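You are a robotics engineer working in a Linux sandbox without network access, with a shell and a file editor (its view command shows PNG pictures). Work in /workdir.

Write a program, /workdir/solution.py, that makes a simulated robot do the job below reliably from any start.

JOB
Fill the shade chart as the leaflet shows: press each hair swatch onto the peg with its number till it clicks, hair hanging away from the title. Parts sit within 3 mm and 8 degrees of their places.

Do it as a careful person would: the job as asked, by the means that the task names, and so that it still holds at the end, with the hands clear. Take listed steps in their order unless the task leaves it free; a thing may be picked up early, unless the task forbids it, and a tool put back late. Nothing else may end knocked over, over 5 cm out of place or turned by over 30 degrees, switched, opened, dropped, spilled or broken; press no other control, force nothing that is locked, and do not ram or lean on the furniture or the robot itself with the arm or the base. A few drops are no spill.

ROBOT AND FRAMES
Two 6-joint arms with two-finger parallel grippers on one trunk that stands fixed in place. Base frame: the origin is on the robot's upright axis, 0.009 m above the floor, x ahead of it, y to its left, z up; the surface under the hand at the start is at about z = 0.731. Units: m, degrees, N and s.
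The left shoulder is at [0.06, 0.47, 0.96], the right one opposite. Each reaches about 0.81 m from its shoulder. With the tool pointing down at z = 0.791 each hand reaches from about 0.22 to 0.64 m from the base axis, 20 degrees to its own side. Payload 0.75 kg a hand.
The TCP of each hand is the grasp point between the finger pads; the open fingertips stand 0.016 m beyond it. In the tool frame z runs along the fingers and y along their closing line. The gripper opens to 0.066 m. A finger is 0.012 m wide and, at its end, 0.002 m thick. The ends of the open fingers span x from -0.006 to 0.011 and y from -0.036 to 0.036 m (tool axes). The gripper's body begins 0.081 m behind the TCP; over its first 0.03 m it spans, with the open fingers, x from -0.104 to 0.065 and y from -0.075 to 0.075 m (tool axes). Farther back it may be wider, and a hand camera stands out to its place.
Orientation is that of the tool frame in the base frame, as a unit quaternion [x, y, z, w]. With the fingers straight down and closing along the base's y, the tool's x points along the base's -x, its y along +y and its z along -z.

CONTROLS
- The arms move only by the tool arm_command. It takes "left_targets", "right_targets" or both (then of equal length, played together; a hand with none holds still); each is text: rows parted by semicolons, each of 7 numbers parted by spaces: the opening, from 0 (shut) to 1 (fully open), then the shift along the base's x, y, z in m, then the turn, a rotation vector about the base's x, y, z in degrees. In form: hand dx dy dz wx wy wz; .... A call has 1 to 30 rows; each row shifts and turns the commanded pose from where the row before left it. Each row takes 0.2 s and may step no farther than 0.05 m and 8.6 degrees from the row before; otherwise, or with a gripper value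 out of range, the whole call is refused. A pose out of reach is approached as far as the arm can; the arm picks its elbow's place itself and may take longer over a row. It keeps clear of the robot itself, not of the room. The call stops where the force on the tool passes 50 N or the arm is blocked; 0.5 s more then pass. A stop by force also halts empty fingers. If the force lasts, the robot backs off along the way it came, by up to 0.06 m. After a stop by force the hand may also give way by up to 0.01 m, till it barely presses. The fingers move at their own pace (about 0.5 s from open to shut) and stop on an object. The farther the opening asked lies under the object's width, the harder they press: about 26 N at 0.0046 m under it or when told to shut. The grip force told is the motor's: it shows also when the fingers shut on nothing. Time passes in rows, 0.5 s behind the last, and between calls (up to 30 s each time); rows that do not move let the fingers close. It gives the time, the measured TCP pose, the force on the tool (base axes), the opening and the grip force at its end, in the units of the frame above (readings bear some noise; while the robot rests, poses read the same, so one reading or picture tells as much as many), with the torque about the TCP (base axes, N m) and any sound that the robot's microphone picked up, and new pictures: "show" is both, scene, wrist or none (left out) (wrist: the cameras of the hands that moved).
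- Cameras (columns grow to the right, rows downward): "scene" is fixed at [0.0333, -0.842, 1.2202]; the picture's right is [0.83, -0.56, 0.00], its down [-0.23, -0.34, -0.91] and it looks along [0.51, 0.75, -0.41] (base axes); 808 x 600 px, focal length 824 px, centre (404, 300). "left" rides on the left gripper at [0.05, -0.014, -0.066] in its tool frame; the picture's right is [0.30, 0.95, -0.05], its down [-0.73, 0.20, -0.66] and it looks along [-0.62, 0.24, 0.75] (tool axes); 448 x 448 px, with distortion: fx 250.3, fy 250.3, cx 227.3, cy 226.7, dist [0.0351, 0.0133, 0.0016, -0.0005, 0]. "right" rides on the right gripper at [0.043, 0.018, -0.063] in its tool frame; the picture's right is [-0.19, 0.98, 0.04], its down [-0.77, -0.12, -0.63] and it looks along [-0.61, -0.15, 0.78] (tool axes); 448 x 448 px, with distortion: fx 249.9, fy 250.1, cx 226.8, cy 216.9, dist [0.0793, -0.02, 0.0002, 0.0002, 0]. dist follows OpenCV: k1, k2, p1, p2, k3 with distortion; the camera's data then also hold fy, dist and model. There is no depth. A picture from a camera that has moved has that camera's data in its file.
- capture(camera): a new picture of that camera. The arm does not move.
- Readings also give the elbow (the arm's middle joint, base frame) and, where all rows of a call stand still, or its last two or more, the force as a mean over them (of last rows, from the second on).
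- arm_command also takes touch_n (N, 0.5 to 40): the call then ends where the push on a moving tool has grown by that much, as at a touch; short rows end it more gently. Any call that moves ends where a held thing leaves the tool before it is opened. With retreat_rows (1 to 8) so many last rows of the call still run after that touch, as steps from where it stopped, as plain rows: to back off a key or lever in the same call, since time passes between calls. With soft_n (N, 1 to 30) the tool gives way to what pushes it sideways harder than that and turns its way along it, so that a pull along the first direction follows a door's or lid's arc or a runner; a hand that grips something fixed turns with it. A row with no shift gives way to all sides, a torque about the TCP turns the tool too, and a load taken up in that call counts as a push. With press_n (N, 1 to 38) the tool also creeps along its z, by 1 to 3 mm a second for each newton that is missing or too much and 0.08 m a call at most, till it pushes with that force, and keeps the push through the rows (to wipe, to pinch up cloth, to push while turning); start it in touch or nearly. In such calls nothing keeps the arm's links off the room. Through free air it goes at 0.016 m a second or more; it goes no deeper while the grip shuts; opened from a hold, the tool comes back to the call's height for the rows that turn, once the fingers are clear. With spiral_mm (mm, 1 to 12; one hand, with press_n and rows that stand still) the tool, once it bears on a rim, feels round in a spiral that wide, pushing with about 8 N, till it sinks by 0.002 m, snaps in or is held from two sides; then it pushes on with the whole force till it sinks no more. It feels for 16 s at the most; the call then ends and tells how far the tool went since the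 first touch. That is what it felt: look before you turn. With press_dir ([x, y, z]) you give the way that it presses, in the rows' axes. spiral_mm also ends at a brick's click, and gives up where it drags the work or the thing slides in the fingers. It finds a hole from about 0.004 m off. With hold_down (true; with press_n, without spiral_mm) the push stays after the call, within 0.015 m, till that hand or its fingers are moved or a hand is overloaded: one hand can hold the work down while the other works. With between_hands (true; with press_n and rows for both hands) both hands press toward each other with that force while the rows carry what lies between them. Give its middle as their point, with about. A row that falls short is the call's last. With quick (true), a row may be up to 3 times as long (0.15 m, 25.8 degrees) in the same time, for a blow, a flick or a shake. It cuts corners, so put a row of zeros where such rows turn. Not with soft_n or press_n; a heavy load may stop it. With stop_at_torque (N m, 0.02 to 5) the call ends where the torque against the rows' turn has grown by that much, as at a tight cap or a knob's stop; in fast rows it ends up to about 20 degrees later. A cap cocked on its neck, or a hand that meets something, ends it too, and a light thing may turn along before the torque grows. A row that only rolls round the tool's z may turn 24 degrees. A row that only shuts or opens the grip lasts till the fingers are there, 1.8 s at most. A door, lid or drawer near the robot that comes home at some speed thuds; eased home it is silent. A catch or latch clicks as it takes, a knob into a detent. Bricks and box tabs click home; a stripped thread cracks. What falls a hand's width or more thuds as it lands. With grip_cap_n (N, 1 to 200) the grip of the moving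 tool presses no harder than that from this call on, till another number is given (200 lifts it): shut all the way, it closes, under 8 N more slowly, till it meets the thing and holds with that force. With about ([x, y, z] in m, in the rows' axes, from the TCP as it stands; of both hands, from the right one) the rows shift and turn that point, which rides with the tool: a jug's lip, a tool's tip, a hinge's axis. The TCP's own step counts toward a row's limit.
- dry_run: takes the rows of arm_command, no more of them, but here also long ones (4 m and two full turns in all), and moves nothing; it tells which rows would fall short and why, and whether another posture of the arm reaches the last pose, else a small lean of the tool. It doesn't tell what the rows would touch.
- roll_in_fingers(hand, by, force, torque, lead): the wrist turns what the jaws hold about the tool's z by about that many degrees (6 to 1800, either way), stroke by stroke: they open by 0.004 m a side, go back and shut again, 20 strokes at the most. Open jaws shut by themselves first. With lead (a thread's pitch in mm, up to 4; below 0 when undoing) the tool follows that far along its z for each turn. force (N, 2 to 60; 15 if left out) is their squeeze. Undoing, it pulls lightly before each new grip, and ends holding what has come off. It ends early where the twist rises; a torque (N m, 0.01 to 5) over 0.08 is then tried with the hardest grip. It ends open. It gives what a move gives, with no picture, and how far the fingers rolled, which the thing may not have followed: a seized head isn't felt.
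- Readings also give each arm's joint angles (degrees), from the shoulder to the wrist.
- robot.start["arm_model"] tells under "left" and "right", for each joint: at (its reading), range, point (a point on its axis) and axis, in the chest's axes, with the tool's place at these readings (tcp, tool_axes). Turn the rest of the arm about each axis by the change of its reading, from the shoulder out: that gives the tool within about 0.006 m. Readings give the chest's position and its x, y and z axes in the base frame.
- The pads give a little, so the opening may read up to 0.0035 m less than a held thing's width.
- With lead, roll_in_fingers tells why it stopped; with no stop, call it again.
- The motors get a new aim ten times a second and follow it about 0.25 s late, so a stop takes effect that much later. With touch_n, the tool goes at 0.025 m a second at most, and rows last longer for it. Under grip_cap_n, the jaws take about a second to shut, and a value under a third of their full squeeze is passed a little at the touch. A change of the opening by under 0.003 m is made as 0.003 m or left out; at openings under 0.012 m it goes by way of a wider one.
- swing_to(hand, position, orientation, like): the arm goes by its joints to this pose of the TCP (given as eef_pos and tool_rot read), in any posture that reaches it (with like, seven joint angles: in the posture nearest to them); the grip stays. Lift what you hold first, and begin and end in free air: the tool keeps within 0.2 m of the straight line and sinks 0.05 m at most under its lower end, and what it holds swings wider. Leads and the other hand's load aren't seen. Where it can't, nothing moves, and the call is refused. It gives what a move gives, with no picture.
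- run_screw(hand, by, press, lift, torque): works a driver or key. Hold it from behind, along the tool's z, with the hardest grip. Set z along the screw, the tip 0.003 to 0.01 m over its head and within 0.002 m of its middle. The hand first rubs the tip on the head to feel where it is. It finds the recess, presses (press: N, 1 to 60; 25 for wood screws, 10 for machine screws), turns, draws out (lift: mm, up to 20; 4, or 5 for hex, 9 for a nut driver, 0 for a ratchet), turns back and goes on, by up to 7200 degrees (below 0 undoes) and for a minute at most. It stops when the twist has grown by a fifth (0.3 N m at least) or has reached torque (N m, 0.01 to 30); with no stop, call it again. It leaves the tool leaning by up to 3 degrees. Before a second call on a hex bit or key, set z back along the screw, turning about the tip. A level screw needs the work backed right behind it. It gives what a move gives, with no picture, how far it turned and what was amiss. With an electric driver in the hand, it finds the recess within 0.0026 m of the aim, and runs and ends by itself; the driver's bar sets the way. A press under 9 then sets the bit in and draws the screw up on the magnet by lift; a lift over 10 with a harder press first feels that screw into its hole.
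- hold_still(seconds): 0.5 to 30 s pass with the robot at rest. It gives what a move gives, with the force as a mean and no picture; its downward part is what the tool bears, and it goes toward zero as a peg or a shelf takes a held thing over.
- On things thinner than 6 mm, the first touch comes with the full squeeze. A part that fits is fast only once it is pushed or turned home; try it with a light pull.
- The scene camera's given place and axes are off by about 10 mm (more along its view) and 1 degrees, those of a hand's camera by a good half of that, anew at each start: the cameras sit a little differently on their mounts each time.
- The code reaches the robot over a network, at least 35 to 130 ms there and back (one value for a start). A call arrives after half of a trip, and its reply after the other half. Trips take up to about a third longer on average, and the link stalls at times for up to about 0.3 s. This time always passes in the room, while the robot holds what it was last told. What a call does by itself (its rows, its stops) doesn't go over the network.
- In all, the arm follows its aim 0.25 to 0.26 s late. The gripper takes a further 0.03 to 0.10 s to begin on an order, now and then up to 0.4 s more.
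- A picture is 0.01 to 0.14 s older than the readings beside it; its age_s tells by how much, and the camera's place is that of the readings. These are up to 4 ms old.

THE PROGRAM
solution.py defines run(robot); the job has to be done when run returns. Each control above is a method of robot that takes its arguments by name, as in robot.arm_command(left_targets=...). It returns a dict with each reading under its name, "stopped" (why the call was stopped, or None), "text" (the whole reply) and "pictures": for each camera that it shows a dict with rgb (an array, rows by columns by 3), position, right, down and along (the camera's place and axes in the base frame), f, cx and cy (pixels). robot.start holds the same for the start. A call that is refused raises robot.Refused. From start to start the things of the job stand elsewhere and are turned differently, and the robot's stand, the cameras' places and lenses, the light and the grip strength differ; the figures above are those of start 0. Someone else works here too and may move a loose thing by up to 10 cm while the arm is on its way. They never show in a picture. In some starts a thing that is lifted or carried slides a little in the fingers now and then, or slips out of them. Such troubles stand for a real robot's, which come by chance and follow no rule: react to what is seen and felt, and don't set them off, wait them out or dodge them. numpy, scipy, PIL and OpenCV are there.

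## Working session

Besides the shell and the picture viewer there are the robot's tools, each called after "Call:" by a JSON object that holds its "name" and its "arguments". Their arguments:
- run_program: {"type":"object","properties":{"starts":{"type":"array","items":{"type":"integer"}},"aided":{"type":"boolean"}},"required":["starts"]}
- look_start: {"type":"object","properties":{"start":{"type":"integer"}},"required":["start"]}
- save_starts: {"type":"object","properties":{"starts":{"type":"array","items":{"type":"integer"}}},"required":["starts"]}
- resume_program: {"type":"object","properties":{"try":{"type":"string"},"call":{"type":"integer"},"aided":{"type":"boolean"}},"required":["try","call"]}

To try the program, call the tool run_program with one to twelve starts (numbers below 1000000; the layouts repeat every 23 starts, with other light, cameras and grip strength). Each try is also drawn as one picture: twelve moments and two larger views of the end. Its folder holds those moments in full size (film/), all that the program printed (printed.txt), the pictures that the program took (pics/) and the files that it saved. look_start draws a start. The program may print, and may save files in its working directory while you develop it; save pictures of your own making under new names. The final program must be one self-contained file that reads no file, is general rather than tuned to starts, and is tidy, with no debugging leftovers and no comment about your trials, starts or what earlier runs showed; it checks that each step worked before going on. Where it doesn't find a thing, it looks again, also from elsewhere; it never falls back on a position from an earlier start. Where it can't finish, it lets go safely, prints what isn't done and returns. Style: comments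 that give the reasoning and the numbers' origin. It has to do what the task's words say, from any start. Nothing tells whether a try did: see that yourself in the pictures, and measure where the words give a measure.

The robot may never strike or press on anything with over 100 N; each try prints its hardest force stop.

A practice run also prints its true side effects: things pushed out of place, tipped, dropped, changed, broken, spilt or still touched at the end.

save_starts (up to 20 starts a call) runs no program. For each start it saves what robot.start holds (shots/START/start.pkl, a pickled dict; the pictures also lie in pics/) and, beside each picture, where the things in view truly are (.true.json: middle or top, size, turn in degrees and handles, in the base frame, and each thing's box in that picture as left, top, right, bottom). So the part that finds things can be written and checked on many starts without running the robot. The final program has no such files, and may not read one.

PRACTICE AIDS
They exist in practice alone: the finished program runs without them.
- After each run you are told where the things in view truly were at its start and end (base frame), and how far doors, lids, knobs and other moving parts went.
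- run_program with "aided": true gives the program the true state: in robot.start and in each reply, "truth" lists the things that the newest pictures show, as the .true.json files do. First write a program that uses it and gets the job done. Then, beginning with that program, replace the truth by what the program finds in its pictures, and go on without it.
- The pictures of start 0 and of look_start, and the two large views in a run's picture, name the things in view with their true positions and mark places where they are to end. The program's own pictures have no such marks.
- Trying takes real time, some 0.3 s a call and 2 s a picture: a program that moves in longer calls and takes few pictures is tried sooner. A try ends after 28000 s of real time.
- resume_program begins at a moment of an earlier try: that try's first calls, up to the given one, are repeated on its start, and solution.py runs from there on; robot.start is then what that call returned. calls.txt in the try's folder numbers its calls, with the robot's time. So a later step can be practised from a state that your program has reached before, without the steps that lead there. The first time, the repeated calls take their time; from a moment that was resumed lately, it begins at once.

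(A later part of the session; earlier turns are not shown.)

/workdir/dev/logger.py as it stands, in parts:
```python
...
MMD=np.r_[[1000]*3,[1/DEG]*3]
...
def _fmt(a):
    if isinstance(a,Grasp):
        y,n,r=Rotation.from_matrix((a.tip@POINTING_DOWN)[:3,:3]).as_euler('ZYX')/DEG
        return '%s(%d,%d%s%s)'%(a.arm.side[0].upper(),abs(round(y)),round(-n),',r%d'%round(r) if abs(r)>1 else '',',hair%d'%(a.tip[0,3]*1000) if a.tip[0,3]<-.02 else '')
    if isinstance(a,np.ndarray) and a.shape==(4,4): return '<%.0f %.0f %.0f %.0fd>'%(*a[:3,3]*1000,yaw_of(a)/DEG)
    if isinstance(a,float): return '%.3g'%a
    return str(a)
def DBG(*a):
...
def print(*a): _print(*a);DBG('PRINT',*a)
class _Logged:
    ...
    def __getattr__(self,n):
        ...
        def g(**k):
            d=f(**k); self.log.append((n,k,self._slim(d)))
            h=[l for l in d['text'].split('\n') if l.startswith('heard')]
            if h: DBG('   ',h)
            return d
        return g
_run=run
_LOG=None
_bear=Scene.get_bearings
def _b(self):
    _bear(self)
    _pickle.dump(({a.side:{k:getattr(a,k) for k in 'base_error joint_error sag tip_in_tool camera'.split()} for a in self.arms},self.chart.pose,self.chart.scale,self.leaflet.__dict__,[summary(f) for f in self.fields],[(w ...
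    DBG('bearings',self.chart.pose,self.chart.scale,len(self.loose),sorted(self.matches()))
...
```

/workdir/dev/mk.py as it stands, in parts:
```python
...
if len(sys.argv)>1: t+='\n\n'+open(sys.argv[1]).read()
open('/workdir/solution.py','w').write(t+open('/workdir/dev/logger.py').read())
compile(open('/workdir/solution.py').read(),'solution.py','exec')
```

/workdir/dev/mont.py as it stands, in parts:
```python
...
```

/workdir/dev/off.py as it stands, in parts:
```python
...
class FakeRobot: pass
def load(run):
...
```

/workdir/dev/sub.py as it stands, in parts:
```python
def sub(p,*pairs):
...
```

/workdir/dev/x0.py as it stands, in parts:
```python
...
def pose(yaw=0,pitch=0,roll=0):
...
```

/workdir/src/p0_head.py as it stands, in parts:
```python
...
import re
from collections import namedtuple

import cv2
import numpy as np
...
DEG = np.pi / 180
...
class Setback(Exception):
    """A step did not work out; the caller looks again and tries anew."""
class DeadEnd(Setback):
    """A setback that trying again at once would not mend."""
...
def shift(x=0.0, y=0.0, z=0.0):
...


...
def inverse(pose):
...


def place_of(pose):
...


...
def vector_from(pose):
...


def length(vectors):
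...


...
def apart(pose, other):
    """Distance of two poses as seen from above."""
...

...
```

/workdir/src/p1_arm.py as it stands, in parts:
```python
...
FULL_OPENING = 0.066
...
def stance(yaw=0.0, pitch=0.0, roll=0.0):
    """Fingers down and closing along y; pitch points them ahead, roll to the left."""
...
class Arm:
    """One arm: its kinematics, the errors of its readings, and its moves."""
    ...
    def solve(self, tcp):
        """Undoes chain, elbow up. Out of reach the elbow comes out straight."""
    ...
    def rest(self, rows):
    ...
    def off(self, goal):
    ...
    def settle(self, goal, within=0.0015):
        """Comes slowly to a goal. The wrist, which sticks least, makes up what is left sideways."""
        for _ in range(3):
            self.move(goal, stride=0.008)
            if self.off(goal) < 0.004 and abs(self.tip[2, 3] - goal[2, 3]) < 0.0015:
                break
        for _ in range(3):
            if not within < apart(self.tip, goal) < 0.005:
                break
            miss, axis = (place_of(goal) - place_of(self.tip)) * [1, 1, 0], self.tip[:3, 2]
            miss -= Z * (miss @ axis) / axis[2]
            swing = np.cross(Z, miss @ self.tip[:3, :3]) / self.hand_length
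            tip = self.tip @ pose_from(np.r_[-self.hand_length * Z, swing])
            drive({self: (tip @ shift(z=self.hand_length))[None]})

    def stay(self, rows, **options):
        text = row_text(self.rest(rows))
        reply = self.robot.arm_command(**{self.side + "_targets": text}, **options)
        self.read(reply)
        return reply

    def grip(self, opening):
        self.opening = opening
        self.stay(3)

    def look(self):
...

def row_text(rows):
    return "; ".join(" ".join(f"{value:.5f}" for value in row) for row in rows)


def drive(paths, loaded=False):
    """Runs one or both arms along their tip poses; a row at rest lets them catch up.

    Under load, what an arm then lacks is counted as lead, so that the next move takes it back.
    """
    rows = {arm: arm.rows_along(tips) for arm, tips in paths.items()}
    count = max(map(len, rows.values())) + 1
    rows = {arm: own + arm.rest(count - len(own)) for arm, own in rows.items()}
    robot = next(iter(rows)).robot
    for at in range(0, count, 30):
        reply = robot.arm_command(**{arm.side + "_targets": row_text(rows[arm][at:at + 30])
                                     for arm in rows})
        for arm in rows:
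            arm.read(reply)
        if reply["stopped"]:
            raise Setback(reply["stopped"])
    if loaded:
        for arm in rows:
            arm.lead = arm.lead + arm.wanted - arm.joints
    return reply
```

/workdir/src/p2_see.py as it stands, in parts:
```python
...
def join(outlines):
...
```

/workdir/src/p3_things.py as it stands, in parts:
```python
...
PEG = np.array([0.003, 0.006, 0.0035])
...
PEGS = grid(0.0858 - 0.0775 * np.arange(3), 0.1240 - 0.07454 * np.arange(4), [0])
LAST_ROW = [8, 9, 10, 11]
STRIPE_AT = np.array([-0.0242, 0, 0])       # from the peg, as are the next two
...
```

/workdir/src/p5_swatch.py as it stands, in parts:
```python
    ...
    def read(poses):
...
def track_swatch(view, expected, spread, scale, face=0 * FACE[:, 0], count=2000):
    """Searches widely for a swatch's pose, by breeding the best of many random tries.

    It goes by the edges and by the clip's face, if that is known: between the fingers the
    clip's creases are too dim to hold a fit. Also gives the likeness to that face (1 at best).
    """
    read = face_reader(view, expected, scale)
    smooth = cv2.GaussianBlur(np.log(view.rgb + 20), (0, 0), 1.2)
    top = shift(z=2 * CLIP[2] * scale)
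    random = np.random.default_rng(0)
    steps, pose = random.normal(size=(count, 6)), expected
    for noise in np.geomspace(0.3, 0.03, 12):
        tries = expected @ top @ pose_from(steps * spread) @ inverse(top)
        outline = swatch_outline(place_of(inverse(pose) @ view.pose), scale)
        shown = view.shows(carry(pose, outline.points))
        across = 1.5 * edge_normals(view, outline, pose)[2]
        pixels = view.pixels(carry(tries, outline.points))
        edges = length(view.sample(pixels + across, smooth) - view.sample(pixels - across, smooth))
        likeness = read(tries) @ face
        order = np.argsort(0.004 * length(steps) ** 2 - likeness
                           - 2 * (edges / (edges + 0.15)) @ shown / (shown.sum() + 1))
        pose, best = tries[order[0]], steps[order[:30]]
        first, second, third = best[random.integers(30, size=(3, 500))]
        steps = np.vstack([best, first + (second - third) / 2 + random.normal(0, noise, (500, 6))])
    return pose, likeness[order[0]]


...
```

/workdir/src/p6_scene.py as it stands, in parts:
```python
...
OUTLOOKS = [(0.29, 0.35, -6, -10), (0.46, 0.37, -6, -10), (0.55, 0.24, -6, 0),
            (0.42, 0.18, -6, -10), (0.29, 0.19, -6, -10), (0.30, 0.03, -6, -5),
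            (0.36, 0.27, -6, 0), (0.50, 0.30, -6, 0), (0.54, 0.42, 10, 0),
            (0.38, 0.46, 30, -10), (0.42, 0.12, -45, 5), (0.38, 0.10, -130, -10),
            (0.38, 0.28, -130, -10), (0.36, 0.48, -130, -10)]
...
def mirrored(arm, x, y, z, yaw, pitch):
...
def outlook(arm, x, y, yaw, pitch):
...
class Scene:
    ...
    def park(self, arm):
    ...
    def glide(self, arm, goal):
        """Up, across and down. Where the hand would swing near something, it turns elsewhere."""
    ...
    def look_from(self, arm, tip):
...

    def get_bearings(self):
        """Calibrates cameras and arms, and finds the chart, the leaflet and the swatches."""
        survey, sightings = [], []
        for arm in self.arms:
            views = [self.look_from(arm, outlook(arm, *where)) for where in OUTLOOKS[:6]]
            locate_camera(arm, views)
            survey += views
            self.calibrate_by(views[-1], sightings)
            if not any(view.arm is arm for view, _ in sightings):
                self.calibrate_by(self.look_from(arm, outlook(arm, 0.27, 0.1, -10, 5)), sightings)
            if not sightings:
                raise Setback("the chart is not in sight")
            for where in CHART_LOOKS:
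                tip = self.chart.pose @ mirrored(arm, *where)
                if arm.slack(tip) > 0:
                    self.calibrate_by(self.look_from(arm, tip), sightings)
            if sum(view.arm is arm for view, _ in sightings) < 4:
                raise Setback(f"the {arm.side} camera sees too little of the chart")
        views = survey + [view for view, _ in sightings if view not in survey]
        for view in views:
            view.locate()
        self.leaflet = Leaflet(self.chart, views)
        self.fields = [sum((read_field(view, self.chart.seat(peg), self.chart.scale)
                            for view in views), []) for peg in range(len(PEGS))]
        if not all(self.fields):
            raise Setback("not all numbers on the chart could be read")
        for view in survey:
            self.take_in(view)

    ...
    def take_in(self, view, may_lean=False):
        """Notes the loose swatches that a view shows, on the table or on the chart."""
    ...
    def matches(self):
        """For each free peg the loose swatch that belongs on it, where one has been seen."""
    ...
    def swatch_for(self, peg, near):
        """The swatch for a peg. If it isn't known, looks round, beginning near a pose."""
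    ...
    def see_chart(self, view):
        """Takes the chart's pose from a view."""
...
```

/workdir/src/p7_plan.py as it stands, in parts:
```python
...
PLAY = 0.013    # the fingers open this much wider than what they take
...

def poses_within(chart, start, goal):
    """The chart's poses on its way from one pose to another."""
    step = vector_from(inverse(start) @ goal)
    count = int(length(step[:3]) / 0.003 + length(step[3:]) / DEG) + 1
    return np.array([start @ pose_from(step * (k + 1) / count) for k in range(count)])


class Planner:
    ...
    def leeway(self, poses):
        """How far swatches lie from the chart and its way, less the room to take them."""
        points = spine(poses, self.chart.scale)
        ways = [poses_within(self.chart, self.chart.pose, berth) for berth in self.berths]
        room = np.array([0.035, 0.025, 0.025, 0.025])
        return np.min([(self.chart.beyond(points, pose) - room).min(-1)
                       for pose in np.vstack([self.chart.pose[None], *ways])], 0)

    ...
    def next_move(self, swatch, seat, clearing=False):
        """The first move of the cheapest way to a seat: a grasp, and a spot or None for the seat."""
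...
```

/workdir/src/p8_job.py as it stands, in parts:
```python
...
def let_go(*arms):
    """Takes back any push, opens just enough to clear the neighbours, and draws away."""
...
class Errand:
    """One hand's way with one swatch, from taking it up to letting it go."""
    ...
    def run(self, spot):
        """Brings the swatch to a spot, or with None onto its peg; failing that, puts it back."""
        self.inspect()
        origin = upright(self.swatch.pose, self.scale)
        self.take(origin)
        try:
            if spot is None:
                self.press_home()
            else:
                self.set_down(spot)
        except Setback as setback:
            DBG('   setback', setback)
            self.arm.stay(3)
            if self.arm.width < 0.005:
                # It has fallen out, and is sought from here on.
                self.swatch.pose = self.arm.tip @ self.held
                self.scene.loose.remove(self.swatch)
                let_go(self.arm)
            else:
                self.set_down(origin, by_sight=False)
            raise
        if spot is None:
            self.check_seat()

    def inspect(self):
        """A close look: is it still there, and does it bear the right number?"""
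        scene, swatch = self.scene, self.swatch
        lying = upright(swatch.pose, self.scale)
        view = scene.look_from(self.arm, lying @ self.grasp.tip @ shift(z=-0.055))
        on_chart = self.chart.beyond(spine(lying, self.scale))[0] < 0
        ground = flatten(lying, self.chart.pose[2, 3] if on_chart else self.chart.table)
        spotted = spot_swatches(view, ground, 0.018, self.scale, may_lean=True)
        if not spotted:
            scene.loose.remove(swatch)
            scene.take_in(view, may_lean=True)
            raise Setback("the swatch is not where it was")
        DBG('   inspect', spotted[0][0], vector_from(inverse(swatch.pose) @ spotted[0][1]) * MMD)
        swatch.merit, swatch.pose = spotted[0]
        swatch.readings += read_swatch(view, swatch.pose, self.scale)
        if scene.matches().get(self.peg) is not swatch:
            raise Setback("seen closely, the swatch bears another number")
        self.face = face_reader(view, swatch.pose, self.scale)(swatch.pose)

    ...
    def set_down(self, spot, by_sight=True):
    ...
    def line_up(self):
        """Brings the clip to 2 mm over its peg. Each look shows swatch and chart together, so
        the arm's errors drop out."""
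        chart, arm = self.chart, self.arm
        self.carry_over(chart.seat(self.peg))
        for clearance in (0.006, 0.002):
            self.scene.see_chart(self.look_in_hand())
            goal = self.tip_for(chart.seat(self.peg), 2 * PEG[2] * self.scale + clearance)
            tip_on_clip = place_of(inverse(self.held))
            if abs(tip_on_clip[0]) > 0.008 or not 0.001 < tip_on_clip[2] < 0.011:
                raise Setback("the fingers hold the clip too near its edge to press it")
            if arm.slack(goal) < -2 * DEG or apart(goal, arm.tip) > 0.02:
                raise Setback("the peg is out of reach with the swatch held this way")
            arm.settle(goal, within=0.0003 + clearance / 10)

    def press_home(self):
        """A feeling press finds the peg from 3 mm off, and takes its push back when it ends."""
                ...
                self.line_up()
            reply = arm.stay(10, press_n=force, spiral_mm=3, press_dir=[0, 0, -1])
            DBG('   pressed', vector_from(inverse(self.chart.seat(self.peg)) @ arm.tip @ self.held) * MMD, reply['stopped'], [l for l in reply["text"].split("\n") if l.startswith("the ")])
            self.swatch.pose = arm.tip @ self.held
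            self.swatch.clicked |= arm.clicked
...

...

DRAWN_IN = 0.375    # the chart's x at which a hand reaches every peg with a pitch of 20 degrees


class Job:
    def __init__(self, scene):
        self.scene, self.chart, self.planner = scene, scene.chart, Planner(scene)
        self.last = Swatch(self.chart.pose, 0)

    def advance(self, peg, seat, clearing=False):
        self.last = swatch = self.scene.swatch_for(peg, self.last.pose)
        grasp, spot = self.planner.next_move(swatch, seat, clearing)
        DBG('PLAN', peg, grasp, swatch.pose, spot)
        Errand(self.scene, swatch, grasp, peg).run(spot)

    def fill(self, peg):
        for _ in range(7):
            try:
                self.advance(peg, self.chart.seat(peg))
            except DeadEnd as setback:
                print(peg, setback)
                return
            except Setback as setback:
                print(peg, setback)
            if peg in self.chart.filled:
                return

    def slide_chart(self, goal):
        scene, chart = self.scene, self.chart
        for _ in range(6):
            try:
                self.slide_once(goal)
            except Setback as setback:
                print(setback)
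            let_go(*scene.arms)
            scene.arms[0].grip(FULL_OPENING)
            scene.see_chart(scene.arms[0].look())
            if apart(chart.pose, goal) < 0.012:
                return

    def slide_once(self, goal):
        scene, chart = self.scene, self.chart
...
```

```bash
cd /workdir; cut -c1-260 runs/011_start1/dbg.txt
```

```text
3 81s    chart [-0.  -0.2 -0.4  0.1  0.1 -0. ]
5 84s    settle 2 [ 0.3 -0.8  0. ]
6 85s    settle 1 [-0.6  0.1 -0.4]
7 86s    grip 0 12.7
9 90s    chart [ 0.3  0.1 -0.2 -0.  -0.1  0. ]
11 93s    settle 2 [0.1 1.5 0.5]
13 95s    settle 2 [0.2 0.7 0. ]
14 96s    grip 0 12.7
15 100s slid [-0.9 -1.6  0.3  0.3 -0.1  0.1] 0.0127 [10.8, -11.6, -9.3]
15 100s slid [-2.5 -0.5  0.6 -0.1 -0.6 -0.1] 0.0127 [11.7, 13.5, -6.2]
16 103s slid [-1.3 -2.   0.2 -0.  -0.1 -0. ] 0.0127 [10.2, -10.7, -9.2]
16 103s slid [-2.5 -0.6  0.4 -0.3 -0.4 -0.1] 0.0127 [8.6, 13.5, -7.3]
17 107s slid [ 0.4 -1.2 -0.8 -0.  -0.1 -0.3] 0.0127 [6.7, -10.6, -10.2]
17 107s slid [-1.1  0.2  0.1 -0.4 -0.3 -0.2] 0.0127 [9.7, 14.9, -8.2]
18 110s slid [-1.6 -1.4 -1.   0.3 -0.2  0.1] 0.0127 [6.7, -10.4, -9.4]
18 110s slid [-1.4  0.1  0.4 -0.4 -0.6  0.1] 0.0127 [8.7, 14.2, -8.2]
20 113s    grip 25.7 25.8
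21 115s    grip 25.7 25.8
24 119s    grip 66 65.7
25 119s    chart [ 3.5 -1.5  0.1  0.1  0.1  0.2]
25 119s PLAN 0 L(0,0) <526 402 738 29d> None
28 128s    inspect 1.44 [-0.3  0.1  0.   0.   0.   0.1]
29 130s    settle 1 [-0.  -1.2  0.7]
30 131s    settle 1 [-0.8 -0.7  0.4]
31 132s    grip 0 25.1
34 136s    in_hand 0.9813529 [ 1.5 -0.1 -0.1 -0.4 -5.8 -0.3]
34 136s    chart [-0.5  0.1 -0.4  0.4  0.1  0.1]
36 139s    settle 2 [ 0.2  0.8 -1. ]
37 139s    in_hand 0.9824799 [-0.4  0.  -0.1 -0.   1.2  0.1]
37 139s    chart [-0.4  0.3  0.4  0.2  0.2 -0.2]
38 141s    settle 1 [ 0.  -0.1  0.3]
39 150s     ['heard: snap']
39 150s    pressed [ 0.5 -0.4 -0.2 -1.5 -2.9  0.2] stopped in row 10 (left hand): it sank and bears again, or is held from two sides; the commanded pose is now the measured one ['the left tool went since the first touch: [-0.0039, 0.0023, -0.0076]']
41 153s    grip 38.1 38.1
43 156s    grip 66 65.9
44 156s    chart [ 0.   0.  -0.2  0.3 -0.   0.2]
44 156s    seated 0.98864263 [ 0.5 -0.1  1.1  0.5 -1.9  0. ]
44 156s PLAN 1 R(0,-5) <515 -198 738 -173d> <305 -21 755 1d>
47 167s    inspect 1.33 [-2.4  1.   0.   0.   0.  -0.5]
48 169s    settle 1 [ 0.8 -1.  -0.3]
49 170s    settle 1 [0.4 0.1 0.6]
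50 172s    grip 0 25.1
53 180s    in_hand 0.98538053 [ 0.4  0.1 -0.1  0.2 -5.3  0.2]
55 183s    settle 1 [-0.7  2.6  0.5]
57 186s    grip 38.1 37.9
58 188s PLAN 1 L(0,0) <305 -19 755 2d> None
61 196s    inspect 1.43 [-0.4 -0.5  0.   0.   0.  -0.4]
63 199s    settle 2 [ 2.6 -0.2 -0.4]
67 204s    settle 4 [0.  0.1 1.4]
68 205s    grip 0 25.1
71 209s    in_hand 0.97686243 [-0.7 -0.3  1.4 -0.5 -0.  -0. ]
71 209s    chart [-0.3 -0.1 -0.3 -0.  -0.2 -0.2]
74 212s    settle 3 [-0.6 -0.1 -0.4]
75 212s    in_hand 0.9737649 [-0.2 -0.1  0.2 -0.2 -0.  -0.1]
75 212s    chart [ 0.2  0.1  0.2  0.  -0.   0.1]
78 216s    settle 3 [-0.2 -0.3 -0.7]
79 220s     ['heard: snap']
79 220s    pressed [-0.3 -0.7  0.4 -0.8 -0.2 -0.2] stopped in row 10 (left hand): it sank and bears again, or is held from two sides; the commanded pose is now the measured one ['the left tool went since the first touch: [-0.0007, 0.0009, -0.0068]']
81 222s    grip 38.1 37.9
83 226s    grip 66 65.9
84 226s    chart [-0.1  0.3 -0.7  0.1 -0.4 -0.1]
84 226s    seated 0.99186015 [-0.1 -0.2  0.4 -0.2 -0.2 -0.2]
84 226s PLAN 2 L(0,20) <676 349 738 -4d> None
86 229s    inspect 1.44 [-0.3  0.3  0.   0.   0.   0.2]
87 231s    settle 1 [-0.5 -0.8 -1. ]
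89 234s    settle 2 [0.1 0.7 0.3]
90 235s    grip 0 25.1
93 240s    in_hand 0.9623899 [-0.5 -0.6  0.9 -1.1 -0.3  0.2]
93 240s    chart [-0.   0.1 -0.1 -0.   0.   0. ]
99 247s    settle 6 [-0.7  0.8  3.2]
100 247s    in_hand 0.9650236 [ 1.8  0.5 -1.4  0.3  0.3  0.4]
100 247s    chart [ 0.1  0.2  0.4  0.  -0.  -0. ]
102 249s    settle 2 [-0.2  0.2  1.1]
103 256s     ['heard: snap']
103 256s    pressed [ 1.4 -0.4 -0.8  0.  -0.1  0.3] stopped in row 10 (left hand): it sank and bears again, or is held from two sides; the commanded pose is now the measured one ['the left tool went since the first touch: [0.0001, 0.0003, -0.0017]']
105 258s    grip 38.1 38.1
107 262s    grip 66 65.9
108 262s    chart [-0.2 -0.4  0.   0.   0.   0.1]
108 262s    seated 0.98142016 [ 1.4 -0.1  0.8  0.  -4.2 -0.4]
108 262s PLAN 3 R(0,5) <452 -241 738 -35d> None
111 270s    inspect 1.27 [0.6 0.2 0.  0.  0.  0.2]
114 274s    settle 3 [-0.5 -0.7 -1.3]
117 278s    settle 3 [0.2 0.6 2.4]
118 279s    grip 0 25.1
121 283s    in_hand 0.9716157 [ 0.9 -0.9 -0.7 -2.3 -0.7 -1. ]
121 283s    chart [ 0.4 -0.4 -0.  -0.1 -0.2 -0.2]
125 287s    settle 4 [ 0.9  0.6 -3.1]
126 287s    in_hand 0.95827603 [ 0.2 -0.2  0.2 -0.7 -1.2 -0.2]
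126 287s    chart [-0.4  0.2  0.1  0.  -0.1  0.1]
132 294s    settle 6 [0.1 0.  2.8]
133 302s     ['heard: snap']
133 302s    pressed [ 0.8 -0.3 -1.1  0.1 -1.1  0.3] stopped in row 10 (right hand): it sank and bears again, or is held from two sides; the commanded pose is now the measured one ['the right tool went since the first touch: [-0.0007, -0.0013, -0.0086]']
135 304s    grip 38.2 38.2
137 307s    grip 66 65.9
138 307s    chart [-0.  -0.3 -0.7 -0.3 -0.4 -0. ]
138 307s    seated 0.9808282 [ 0.9 -0.3  0.8 -1.5 -2.8  1.2]
138 307s PRINT [0, 1, 2, 3]
```

```bash
cd /workdir && cat > dev/f4.py <<'E'
exec(open('/workdir/dev/off.py').read())
run,cal=sys.argv[1],sys.argv[2]
L=pickle.load(open(glob.glob(f'/workdir/runs/{run}/log.pkl')[0],'rb'));r=FakeRobot();r.start=L[0][2];r.start['pictures']={h:dict(position=[0,0,0],right=X,down=Y,along=Z) for h in ('left','right')}
P=pickle.load(open(glob.glob(f'/workdir/runs/{cal}/cal.pkl')[0],'rb'))[0];A={h:Arm(r,h) for h in P}
for h in P:A[h].__dict__.update(P[h])
R=[tuple(map(int,x.split('-'))) for x in sys.argv[3:]]
np.set_printoptions(precision=2)
for i,(n,k,d) in enumerate(L):
  for h,a in A.items():
    if h+'_targets' not in k: continue
    aim=a.tcp.copy();j0=a.joints;t0=a.tip
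    rows=k[h+'_targets'].split(';')
    for row in rows:
        v=np.array(row.split(),float);aim[:3,3]+=v[1:4];aim[:3,:3]=Rotation.from_rotvec(v[4:]*DEG).as_matrix()@aim[:3,:3]
    a.read(d);q=a.solve(aim)
    if any(lo<=i<=hi for lo,hi in R): print(i,h[0],'%2d'%len(rows),'q',(a.joints/DEG)[[1,2]].round(),'daim',((q-j0)/DEG)[:5],'dq',((a.joints-j0)/DEG)[:5],'tip',(place_of(a.tip)*1000).round(1),d[h+'_wrist_force'],(d['stopped'] or '')[:30])
E
python3 dev/f4.py 011_start1 010_start1 62-67 92-104 112-117 120-135
```

```text
62 l  6 q [-28.  49.] daim [-0.14  3.45  1.09  0.75 -4.15] dq [-0.01  3.87 -0.05  0.22 -3.66] tip [304.8 -19.4 778. ] [1.8, -3.8, 2.2] 
63 l  2 q [-28.  49.] daim [-0.12 -2.31  0.59  0.25 -0.27] dq [-0.01 -0.2  -0.14  0.56  0.09] tip [307.  -19.5 780.5] [6.9, -13.3, -4.2] 
64 l  4 q [-27.  50.] daim [-0.13  3.54  0.46 -0.55 -2.34] dq [-0.08  1.3   1.11 -0.26 -2.42] tip [304.8 -18.9 762.7] [0.2, 0.8, 3.8] 
65 l  2 q [-26.  50.] daim [-0.04  0.21 -0.25 -0.05 -0.2 ] dq [-0.1   0.38 -0.03 -0.22 -0.51] tip [303.6 -20.3 759.2] [1.1, -3.0, 2.1] 
66 l  2 q [-27.  50.] daim [ 0.15 -1.92  0.01  0.43  0.65] dq [ 0.   -0.23  0.16  0.38  0.54] tip [303.8 -17.8 760.6] [4.3, -7.2, -6.0] 
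67 l  2 q [-27.  50.] daim [-0.   -0.01 -0.01 -0.1  -0.82] dq [-0.03 -0.14 -0.07  0.07 -0.2 ] tip [304.4 -19.3 762.3] [1.7, -5.5, -5.3] 
92 l 15 q [-24.  42.] daim [-40.66   1.16  -4.57  12.06  12.75] dq [-41.01  -1.07  -3.46  13.5   13.27] tip [467.3  22.1 791.4] [-10.5, 14.5, 2.7] 
94 l  4 q [-21.  37.] daim [ 0.53  3.18 -3.83  0.28  1.17] dq [ 0.71  3.7  -4.94 -0.01  1.75] tip [478.2  21.8 779.3] [-11.9, 15.2, 0.6] 
95 l  3 q [-21.  39.] daim [-0.6  -2.23  3.    0.3  -1.39] dq [-0.37 -0.28  2.38  0.15 -1.35] tip [471.2  24.  769.6] [13.4, -18.5, -4.9] 
96 l  2 q [-21.  39.] daim [-0.02 -0.39 -0.99  0.15  0.64] dq [-0.03 -0.08 -0.72  0.41  0.68] tip [473.3  23.6 774.6] [1.1, -0.5, -6.8] 
97 l  2 q [-21.  39.] daim [-0.    0.04 -0.01 -0.57  0.09] dq [-0.08 -0.06 -0.14 -0.09  0.1 ] tip [472.8  22.4 775.9] [6.0, -7.7, -6.3] 
98 l  2 q [-21.  38.] daim [ 0.    0.01 -0.01 -0.01  0.29] dq [ 0.02 -0.07 -0.15 -0.39  0.33] tip [471.9  22.2 777. ] [10.1, -13.3, -4.5] 
99 l  2 q [-21.  39.] daim [ 0.   -0.02  0.01  0.53  0.22] dq [-0.01 -0.09  0.16  0.26  0.36] tip [471.6  24.1 777.2] [8.8, -12.0, -4.5] 
101 l  2 q [-22.  41.] daim [-0.1  -0.22  2.61  0.27 -2.82] dq [-0.04 -0.54  2.82  0.5  -3.19] tip [470.5  24.5 769.2] [13.2, -17.7, -5.2] 
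102 l  2 q [-22.  41.] daim [-0.06  1.98 -1.93 -0.48  1.12] dq [ 0.02 -0.09 -0.53 -0.44  0.53] tip [470.5  23.2 772.5] [-9.1, 13.4, 1.3] 
103 l 10 q [-20.  40.] daim [0. 0. 0. 0. 0.] dq [-0.04  1.62 -0.88  0.52 -0.53] tip [472.   22.6 761.2] [-8.1, 11.4, 0.5] stopped in row 10 (left hand):
104 l  2 q [-20.  40.] daim [0. 0. 0. 0. 0.] dq [0. 0. 0. 0. 0.] tip [472.   22.6 761.2] [-8.8, 11.1, 1.4] 
112 r  6 q [-44.  85.] daim [-0.34  3.83  2.   -0.8  -4.97] dq [-0.28  3.98  1.33 -0.33 -4.67] tip [ 449.9 -241.5  761.3] [2.6, 0.9, 3.7] 
113 r  2 q [-44.  84.] daim [ 0.31 -1.96 -0.81 -0.48  0.19] dq [ 0.26 -0.4  -0.27 -0.49  0.26] tip [ 451.7 -239.7  765.6] [0.3, -0.7, -5.8] 
114 r  2 q [-44.  85.] daim [-0.28  2.03  0.65  0.02 -0.31] dq [-0.01  0.32  0.18 -0.41 -0.15] tip [ 450.9 -241.6  762.4] [1.4, 1.2, 3.8] 
115 r  4 q [-41.  84.] daim [-0.34  2.42 -0.73  0.4  -2.56] dq [-0.41  2.67 -0.11  0.43 -2.46] tip [ 451.8 -242.7  741.9] [-7.2, -5.0, 3.6] 
116 r  2 q [-42.  84.] daim [ 0.23 -1.98  0.1  -0.53 -0.11] dq [ 0.03 -0.33 -0.01 -0.23 -0.37] tip [ 454.3 -241.4  744.7] [1.6, 0.8, -6.0] 
117 r  2 q [-42.  85.] daim [-0.    0.03  0.    0.44  0.75] dq [ 0.13 -0.21  0.02 -0.04  0.44] tip [ 453.  -241.3  746.2] [0.3, 0.6, -4.8] 
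120 r  9 q [-23.  38.] daim [ 14.74  22.2  -44.99   1.44  22.83] dq [ 14.37  21.48 -45.56   2.47  22.81] tip [467.3 -57.5 789.8] [-8.1, -8.3, 1.4] 
122 r  4 q [-23.  40.] daim [-1.24  0.19  2.07  2.36 -3.91] dq [-1.12  0.22  1.75  2.32 -3.99] tip [472.9 -56.1 779. ] [3.4, 3.2, 2.4] 
123 r  2 q [-23.  40.] daim [-0.    0.01  0.    0.25  0.93] dq [-0.11 -0.03  0.26  0.44  0.5 ] tip [470.3 -58.  777.8] [2.1, 2.5, 1.5] 
124 r  2 q [-23.  40.] daim [ 0.   -0.   -0.01  0.11 -0.67] dq [-0.03  0.23 -0.06  0.18 -0.01] tip [469.8 -58.1 775.7] [-11.5, -12.1, 1.9] 
125 r  2 q [-23.  40.] daim [-0.   -0.01 -0.01  0.03 -0.4 ] dq [ 0.01  0.07  0.15 -0.08 -0.95] tip [471.7 -56.4 774.4] [1.6, 1.4, 1.3] 
127 r  2 q [-23.  39.] daim [-0.27  0.49 -1.67  1.01  1.28] dq [-0.27  0.24 -1.38  0.95  1.32] tip [472.5 -54.9 779. ] [-4.1, -4.0, 1.8] 
128 r  2 q [-23.  41.] daim [ 0.    0.35  1.36  0.07 -0.74] dq [ 0.03  0.01  1.44 -0.02 -0.97] tip [469.5 -57.6 771.5] [0.7, 1.8, 6.2] 
129 r  2 q [-22.  39.] daim [-0.03  0.22 -1.72  0.08  0.92] dq [-0.02  0.45 -1.46  0.18  1.01] tip [471.  -55.6 774.3] [-1.6, -1.8, 0.9] 
130 r  2 q [-22.  39.] daim [ 0.    0.    0.   -0.31  0.22] dq [-0.01  0.05 -0.43 -0.35  0.53] tip [472.  -56.5 775.9] [-13.2, -12.0, 1.3] 
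131 r  2 q [-22.  39.] daim [0.   0.   0.01 0.48 0.24] dq [-0.08 -0.1   0.15  0.79  0.05] tip [470.1 -55.6 776.2] [-5.8, -5.7, 1.4] 
132 r  2 q [-22.  39.] daim [-0.   -0.01  0.   -0.55  0.07] dq [ 0.01 -0.05  0.1  -0.34 -0.06] tip [470.8 -56.4 776.2] [-5.5, -5.5, 2.0] 
133 r 10 q [-22.  42.] daim [0. 0. 0. 0. 0.] dq [ 0.24  0.06  2.64 -0.88 -3.85] tip [471.3 -56.8 762.7] [-6.4, -5.5, 3.5] stopped in row 10 (right hand)
134 r  2 q [-22.  41.] daim [0. 0. 0. 0. 0.] dq [ 0.    0.14 -0.3  -0.    0.32] tip [471.3 -56.8 762.7] [-2.7, -3.0, 2.2] 
135 r  3 q [-22.  41.] daim [0. 0. 0. 0. 0.] dq [-0.01  0.   -0.01  0.18  0.01] tip [470.9 -56.5 762.8] [-4.6, -4.1, 1.3] 
```

```bash
cd /workdir && python3 - <<'E'
exec(open('dev/sub.py').read())
sub('p5_swatch.py','order = np.argsort(0.004 * length(steps) ** 2 - likeness','order = np.argsort(0.03 * np.abs(steps).sum(1) - likeness')
sub('p1_arm.py',
'abs(self.tip[2, 3] - goal[2, 3]) < 0.0015:','abs(self.tip[2, 3] - goal[2, 3]) < 0.002:',
('    def stay','    def grip'),'''    def stay(self, rows, **options):
        return command({self: self.rest(rows)}, **options)

''',
('def row_text','def drive'),'''def command(rows, **options):
    """Plays rows for one or both arms. Gives the reason why they were stopped, or None."""
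    robot = next(iter(rows)).robot
    for arm, own in rows.items():
        options[arm.side + "_targets"] = "; ".join(" ".join(f"{value:.5f}" for value in row)
                                                   for row in own)
    try:
        reply = robot.arm_command(**options)
    except robot.Refused as refusal:
        raise Setback(f"a move was refused: {refusal}") from refusal
    for arm in rows:
        arm.read(reply)
    return reply["stopped"]


''',
('    robot = next(iter(rows)).robot\n    for at','    if loaded:'),'''    for at in range(0, count, 30):
        stopped = command({arm: own[at:at + 30] for arm, own in rows.items()})
        if stopped:
            raise Setback(stopped)
''','''arm.wanted - arm.joints
    return reply
''','''arm.wanted - arm.joints
''')
sub('p3_things.py','LAST_ROW = [8, 9, 10, 11]','ROWS = [[0, 1, 2, 3], [4, 5, 6, 7], [8, 9, 10, 11]]\nLAST_ROW = ROWS[-1]')
sub('p6_scene.py',
'''    def get_bearings(self):
        """Calibrates cameras and arms, and finds the chart, the leaflet and the swatches."""''','''    def get_bearings(self, aside):
        """Calibrates cameras and arms, and finds the chart, the leaflet and the swatches.

        aside shifts all looks, so that a second attempt sees things from elsewhere.
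        """''',
'self.look_from(arm, outlook(arm, *where)) for where in OUTLOOKS[:6]','self.look_from(arm, aside @ outlook(arm, *where)) for where in OUTLOOKS[:6]',
'tip = self.chart.pose @ mirrored(arm, *where)','tip = aside @ self.chart.pose @ mirrored(arm, *where)')
sub('p8_job.py',
('            self.arm.stay(3)\n','        if spot is None:\n            self.check'),'''            self.give_up(origin)
            raise
''',
'''    def inspect(self):''','''    def give_up(self, origin):
        """Puts the swatch back. If it has fallen out, it is sought from where the hand is."""
        for _ in range(2):
            with suppress(Setback):
                self.arm.stay(3)
                if self.arm.width < 0.005:
                    break
                self.set_down(origin, by_sight=False)
                return
        self.swatch.pose = self.arm.tip @ self.held
        self.scene.loose.remove(self.swatch)
        let_go(self.arm)

    def inspect(self):''',
'for clearance in (0.006, 0.002):','for clearance in (0.009, 0.003):','to 2 mm over','to 3 mm over',
'within=0.0003 + clearance / 10','within=clearance / 3',
'reply = arm.stay(10,','stopped = arm.stay(10,',""", reply['stopped'], [l for l in reply["text"].split("\\n") if l.startswith("the ")])""",""", (stopped or '')[30:90], [l[-28:] for l in _LOG.log[-1][2]["text"].split("\\n") if l.startswith("the ")])""",
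('DRAWN_IN =',None),'''DRAWN_IN = 0.375    # the chart's x at which a hand reaches every peg with a pitch of 20 degrees
SHORT_OF_HOME = 0.012   # the leaflet may stand only 0.02 m behind the chart, and isn't to be hit


class Job:
    """Where it lies, the chart's far pegs are beyond both arms. So it is drawn in for the first
    two rows, by the outer pegs of the third, and slid back before that one is filled."""

    def __init__(self, scene):
        self.scene, self.chart, self.planner = scene, scene.chart, Planner(scene)
        self.near = shift(DRAWN_IN - self.chart.pose[0, 3]) @ self.chart.pose
        self.home = shift(-SHORT_OF_HOME) @ self.chart.pose
        self.last_seen = scene.matches()
        self.troubles = {}      # the last setback at each peg

    def do(self):
        self.move_chart(self.near, looks=[(0.25, 0.10, -25, -5)])
        self.planner.berths = [self.home]
        for row in ROWS[:-1]:
            self.fill(row)
        self.move_chart(self.home, looks=[(0.27, 0.17, -6, -10), (0.48, 0.16, -25, 5)])
        self.fill(LAST_ROW)

    def advance(self, peg, clearing=False):
        """Moves a peg's swatch one step on its way. Gives whether it is worth going on."""
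        scene = self.scene
        berth = self.home if peg in LAST_ROW else self.near
        try:
            swatch = scene.swatch_for(peg, self.last_seen.get(peg, self.chart).pose)
            self.last_seen[peg] = swatch
            seat = self.chart.seat(peg, berth if clearing else None)
            grasp, spot = self.planner.next_move(swatch, seat, clearing)
            DBG('PLAN', peg, grasp, swatch.pose, spot)
            Errand(scene, swatch, grasp, peg).run(spot)
        except Setback as setback:
            DBG('SETBACK', peg, setback)
            self.troubles[peg] = setback
            return not isinstance(setback, DeadEnd)
        return True

    def fill(self, row):
        """A swatch needs three moves at most. One that resists gets a second turn after the rest."""
        for peg in row * 2:
            for _ in range(7):
                if peg in self.chart.filled or not self.advance(peg):
                    break

    def move_chart(self, goal, looks):
        """Looks at the chart's way, clears it of swatches, and slides the chart along it."""
        scene, planner = self.scene, self.planner
        planner.berths = [goal]
        for arm, where in itertools.product(scene.arms[::-1], looks):
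            scene.take_in(scene.look_from(arm, outlook(arm, *where)), may_lean=True)
        for peg, _ in itertools.product(range(len(PEGS)), range(4)):
            swatch = scene.matches().get(peg)
            if peg not in self.chart.filled and (not swatch or planner.leeway(swatch.pose) < 0):
                if not isinstance(self.troubles.get(peg), DeadEnd):
                    self.advance(peg, clearing=True)
        for _ in range(6):
            try:
                self.slide_chart(goal)
            except Setback as setback:
                DBG('SETBACK slide', setback)
            let_go(*scene.arms)
            scene.find_chart()
            if apart(self.chart.pose, goal) < 0.012:
                planner.berths = []
                return
        raise Setback("the chart does not slide")

    def slide_chart(self, goal):
        scene, chart = self.scene, self.chart
        holds = {arm: chart.seat(peg, shift(z=0.0052)) @ stance(0, 15 * DEG) @ shift(z=0.003)
                 for arm, peg in zip(scene.arms, (LAST_ROW[0], LAST_ROW[-1]))}
        scene.park(scene.arms[1])
        for arm, hold in holds.items():
            arm.opening = FULL_OPENING
            scene.glide(arm, chart.pose @ hold @ shift(z=-0.05))
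            scene.see_chart(arm.look())
            arm.opening = 2 * PEG[1] + PLAY
            arm.settle(chart.pose @ hold @ shift(z=-0.015), within=0.003)
            arm.settle(chart.pose @ hold)
            arm.grip(0)
        way = poses_within(chart.pose, goal)
        for leg in np.array_split(way, len(way) // 15 + 1):
            if any(abs(arm.width - 2 * PEG[1] * chart.scale) > 0.003 for arm in holds):
                raise Setback("the fingers do not hold the peg")
            drive({arm: leg @ hold for arm, hold in holds.items()}, loaded=True)
            chart.pose = leg[-1]
            for arm, hold in holds.items():
                DBG('   slid', vector_from(inverse(leg[-1] @ hold) @ arm.tip) * MMD, arm.width, _LOG.log[-1][2][arm.side + '_wrist_force'])


def survey(scene):
    for aside in (shift(), shift(-0.015, 0, 0.015)):
        with suppress(Setback):
            return scene.get_bearings(aside)
    return scene.get_bearings(shift(0.01, 0, 0.03))


def run(robot):
    scene, troubles = Scene(robot), {}
    try:
        survey(scene)
        job = Job(scene)
        troubles = job.troubles
        job.do()
    except Setback as setback:
        print(f"Stopped: {setback}.")
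    for arm in scene.arms:
        with suppress(Setback):
            if arm.opening == 0:
                let_go(arm)
            scene.park(arm)
    for peg in sorted(set(range(len(PEGS))) - scene.chart.filled):
        print(f"Not done: row {peg // 4 + 1}, peg {peg % 4 + 1} from the left:",
              troubles.get(peg, "not reached"))
    print(f"{len(scene.chart.filled)} of {len(PEGS)} swatches have clicked onto their pegs.")
''')
sub('p7_plan.py','def poses_within(chart, start, goal):','def poses_within(start, goal):','poses_within(self.chart, self.chart.pose','poses_within(self.chart.pose')
t=open('src/p6_scene.py').read().rstrip('\n')+'''

    def find_chart(self):
        """Looks for the chart from where the hands are, and then from farther off."""
        looks = [(arm, arm.tip) for arm in self.arms]
        looks += [(arm, outlook(arm, *where)) for arm in self.arms for where in OUTLOOKS[3:6]]
        for arm, tip in looks:
            with suppress(Setback):
                return self.see_chart(self.look_from(arm, tip))
        raise DeadEnd("the chart is nowhere to be seen")


'''
open('src/p6_scene.py','w').write(t)
t=open('dev/logger.py').read().replace("def _b(self):\n    _bear(self)","def _b(self,aside):\n    try: _bear(self,aside)\n    except Setback as e: DBG('SETBACK bearings',e);raise").replace("if isinstance(a,float)","if isinstance(a,(float,np.floating))")
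t=t.replace("            if h: DBG('   ',h)\n","            if h: DBG('   ',h)\n            if d['stopped'] and 'spiral_mm' not in k: DBG('STOP',d['stopped'])\n")
open('dev/logger.py','w').write(t)
sub('p0_head.py','from collections import namedtuple\n','from collections import namedtuple\nfrom contextlib import suppress\n')
E
python3 dev/mk.py
```

```text
(no output)
```

Call:
{"name": "run_program", "arguments": {"starts": [0,2,4,6], "aided": true}}

```text
start 0: the program ran to its end; ended at 3112 s after 1996 calls; force stops 0; side effects: none; picture: runs/012_start0/film.png
truly, at the start (base frame, m): hair swatch middle [0.73, -0.325, 0.739], turned -100.0 degrees; hair swatch middle [0.631, -0.328, 0.739], turned -94.0 degrees; hair swatch middle [0.654, 0.241, 0.739], turned 123.0 degrees; hair swatch middle [0.557, 0.213, 0.739], turned 71.0 degrees; hair swatch middle [0.611, 0.136, 0.739], turned 58.0 degrees; hair swatch middle [0.355, -0.357, 0.739], turned -75.0 degrees; hair swatch middle [0.526, 0.117, 0.739], turned -72.0 degrees; hair swatch middle [0.431, 0.134, 0.739], turned -65.0 degrees; hair swatch middle [0.53, -0.284, 0.739], turned -68.0 degrees; hair swatch middle [0.31, -0.207, 0.739], turned -114.0 degrees; hair swatch middle [0.465, -0.429, 0.739], turned -101.0 degrees; hair swatch middle [0.344, 0.141, 0.739], turned 117.0 degrees; shade chart middle [0.532, -0.084, 0.742], turned -90.0 degrees
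truly, at the end (base frame, m): hair swatch middle [0.542, -0.373, 0.739], turned 3.0 degrees; hair swatch middle [0.632, -0.307, 0.739], turned -87.0 degrees; hair swatch middle [0.35, -0.44, 0.739], turned -88.0 degrees; hair swatch middle [0.242, -0.322, 0.739], turned -91.0 degrees; hair swatch middle [0.296, 0.032, 0.754], turned -87.0 degrees; hair swatch middle [0.362, -0.355, 0.739], turned -81.0 degrees; hair swatch middle [0.278, 0.186, 0.739], turned 178.0 degrees; hair swatch middle [0.528, -0.491, 0.739], turned -60.0 degrees; hair swatch middle [0.268, -0.423, 0.739], turned 1.0 degrees; hair swatch middle [0.422, -0.309, 0.739], turned -120.0 degrees; hair swatch middle [0.465, -0.429, 0.739], turned -101.0 degrees; hair swatch middle [0.344, 0.141, 0.739], turned 117.0 degrees; shade chart middle [0.319, -0.084, 0.742], turned -87.0 degrees
Stopped: the chart does not slide.
Not done: row 1, peg 1 from the left: the chart is not where it was
Not done: row 1, peg 2 from the left: the chart is not where it was
Not done: row 1, peg 3 from the left: the swatch is not where it was
Not done: row 1, peg 4 from the left: the chart is not where it was
Not done: row 2, peg 2 from the left: the chart is not where it was
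Not done: row 2, peg 3 from the left: the chart is not where it was
Not done: row 2, peg 4 from the left: the chart is not where it was
Not done: row 3, peg 1 from the left: not reached
Not done: row 3, peg 2 from the left: not reached
Not done: row 3, peg 3 from the left: not reached
Not done: row 3, peg 4 from the left: not reached
1 of 12 swatches have clicked onto their pegs.

start 2: the program ran to its end; ended at 2567 s after 1042 calls; force stops 0; side effects: none; picture: runs/012_start2/film.png
truly, at the start (base frame, m): hair swatch middle [0.404, -0.219, 0.741], turned -146.0 degrees; hair swatch middle [0.632, 0.22, 0.741], turned -106.0 degrees; hair swatch middle [0.486, -0.328, 0.741], turned 110.0 degrees; hair swatch middle [0.642, 0.352, 0.741], turned 85.0 degrees; hair swatch middle [0.518, -0.258, 0.741], turned 90.0 degrees; hair swatch middle [0.324, 0.158, 0.741], turned 100.0 degrees; hair swatch middle [0.342, 0.235, 0.741], turned 119.0 degrees; hair swatch middle [0.692, -0.282, 0.741], turned -113.0 degrees; hair swatch middle [0.606, -0.223, 0.741], turned -59.0 degrees; hair swatch middle [0.301, -0.258, 0.741], turned 105.0 degrees; hair swatch middle [0.54, 0.239, 0.741], turned 90.0 degrees; hair swatch middle [0.539, 0.386, 0.741], turned 96.0 degrees; shade chart middle [0.524, 0.014, 0.744], turned -91.0 degrees
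truly, at the end (base frame, m): hair swatch middle [0.579, 0.146, 0.758], turned -92.0 degrees; hair swatch middle [0.575, 0.049, 0.758], turned -109.0 degrees; hair swatch middle [0.574, -0.011, 0.758], turned -92.0 degrees; hair swatch middle [0.572, -0.09, 0.758], turned -92.0 degrees; hair swatch middle [0.497, 0.149, 0.758], turned -92.0 degrees; hair swatch middle [0.494, 0.07, 0.758], turned -91.0 degrees; hair swatch middle [0.492, -0.009, 0.758], turned -92.0 degrees; hair swatch middle [0.49, -0.088, 0.758], turned -92.0 degrees; hair swatch middle [0.415, 0.151, 0.758], turned -91.0 degrees; hair swatch middle [0.412, 0.073, 0.758], turned -92.0 degrees; hair swatch middle [0.41, -0.007, 0.758], turned -91.0 degrees; hair swatch middle [0.407, -0.085, 0.758], turned -92.0 degrees
Not done: row 1, peg 2 from the left: its swatch is nowhere to be seen
11 of 12 swatches have clicked onto their pegs.

start 4: the program ran to its end; ended at 882 s after 467 calls; force stops 0; side effects: none; picture: runs/012_start4/film.png
truly, at the start (base frame, m): hair swatch middle [0.592, -0.237, 0.74], turned 65.0 degrees; hair swatch middle [0.6, -0.323, 0.74], turned 68.0 degrees; hair swatch middle [0.433, 0.226, 0.74], turned 94.0 degrees; hair swatch middle [0.324, -0.204, 0.74], turned -107.0 degrees; hair swatch middle [0.403, -0.335, 0.74], turned -61.0 degrees; hair swatch middle [0.512, -0.253, 0.74], turned 113.0 degrees; hair swatch middle [0.404, 0.279, 0.74], turned 73.0 degrees; hair swatch middle [0.519, 0.313, 0.74], turned -73.0 degrees; hair swatch middle [0.647, 0.266, 0.74], turned -47.0 degrees; hair swatch middle [0.694, 0.184, 0.74], turned -81.0 degrees; hair swatch middle [0.561, 0.233, 0.74], turned -108.0 degrees; hair swatch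 middle [0.412, -0.253, 0.74], turned 69.0 degrees; shade chart middle [0.509, -0.01, 0.743], turned -92.0 degrees
truly, at the end (base frame, m): hair swatch middle [0.556, 0.027, 0.755], turned -92.0 degrees; hair swatch middle [0.554, -0.042, 0.755], turned -92.0 degrees; hair swatch middle [0.551, -0.111, 0.755], turned -92.0 degrees; hair swatch middle [0.487, 0.099, 0.755], turned -92.0 degrees; hair swatch middle [0.485, 0.03, 0.755], turned -92.0 degrees; hair swatch middle [0.482, -0.039, 0.755], turned -91.0 degrees; hair swatch middle [0.479, -0.108, 0.755], turned -92.0 degrees; hair swatch middle [0.416, 0.101, 0.755], turned -92.0 degrees; hair swatch middle [0.413, 0.032, 0.755], turned -91.0 degrees; hair swatch middle [0.41, -0.036, 0.755], turned -93.0 degrees; hair swatch middle [0.408, -0.105, 0.755], turned -93.0 degrees
12 of 12 swatches have clicked onto their pegs.

start 6: the program ran to its end; ended at 2589 s after 1282 calls; force stops 0; side effects: none; picture: runs/012_start6/film.png
truly, at the start (base frame, m): hair swatch middle [0.532, -0.349, 0.741], turned 79.0 degrees; hair swatch middle [0.55, 0.308, 0.741], turned -115.0 degrees; hair swatch middle [0.549, -0.196, 0.741], turned -78.0 degrees; hair swatch middle [0.445, -0.219, 0.741], turned -145.0 degrees; hair swatch middle [0.361, -0.287, 0.741], turned 61.0 degrees; hair swatch middle [0.625, 0.258, 0.741], turned -111.0 degrees; hair swatch middle [0.496, 0.373, 0.741], turned -79.0 degrees; hair swatch middle [0.695, -0.202, 0.741], turned -144.0 degrees; hair swatch middle [0.428, 0.241, 0.741], turned -74.0 degrees; hair swatch middle [0.426, 0.304, 0.741], turned -69.0 degrees; hair swatch middle [0.538, 0.247, 0.741], turned -80.0 degrees; hair swatch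 middle [0.644, -0.283, 0.741], turned -118.0 degrees; shade chart middle [0.545, 0.015, 0.744], turned -87.0 degrees
truly, at the end (base frame, m): hair swatch middle [0.576, 0.132, 0.758], turned -91.0 degrees; hair swatch middle [0.575, 0.056, 0.758], turned -91.0 degrees; hair swatch middle [0.442, -0.208, 0.741], turned -140.0 degrees; hair swatch middle [0.497, 0.135, 0.758], turned -91.0 degrees; hair swatch middle [0.495, 0.058, 0.758], turned -91.0 degrees; hair swatch middle [0.493, -0.018, 0.758], turned -91.0 degrees; hair swatch middle [0.418, 0.136, 0.758], turned -90.0 degrees; hair swatch middle [0.412, 0.075, 0.757], turned -68.0 degrees; hair swatch middle [0.414, -0.016, 0.758], turned -90.0 degrees; hair swatch middle [0.643, -0.268, 0.741], turned -110.0 degrees
solution.py:828: RuntimeWarning: Mean of empty slice.
  if fit.seen[~hair].mean() < 0.6 or fit.seen[hair].mean() < 0.25:
  ret = ret.dtype.type(ret / rcount)
Not done: row 1, peg 4 from the left: the chart is not where it was
Not done: row 2, peg 4 from the left: the swatch is not where it was
Not done: row 3, peg 2 from the left: the chart is not where it was
Not done: row 3, peg 4 from the left: the chart is not where it was
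8 of 12 swatches have clicked onto their pegs.
```

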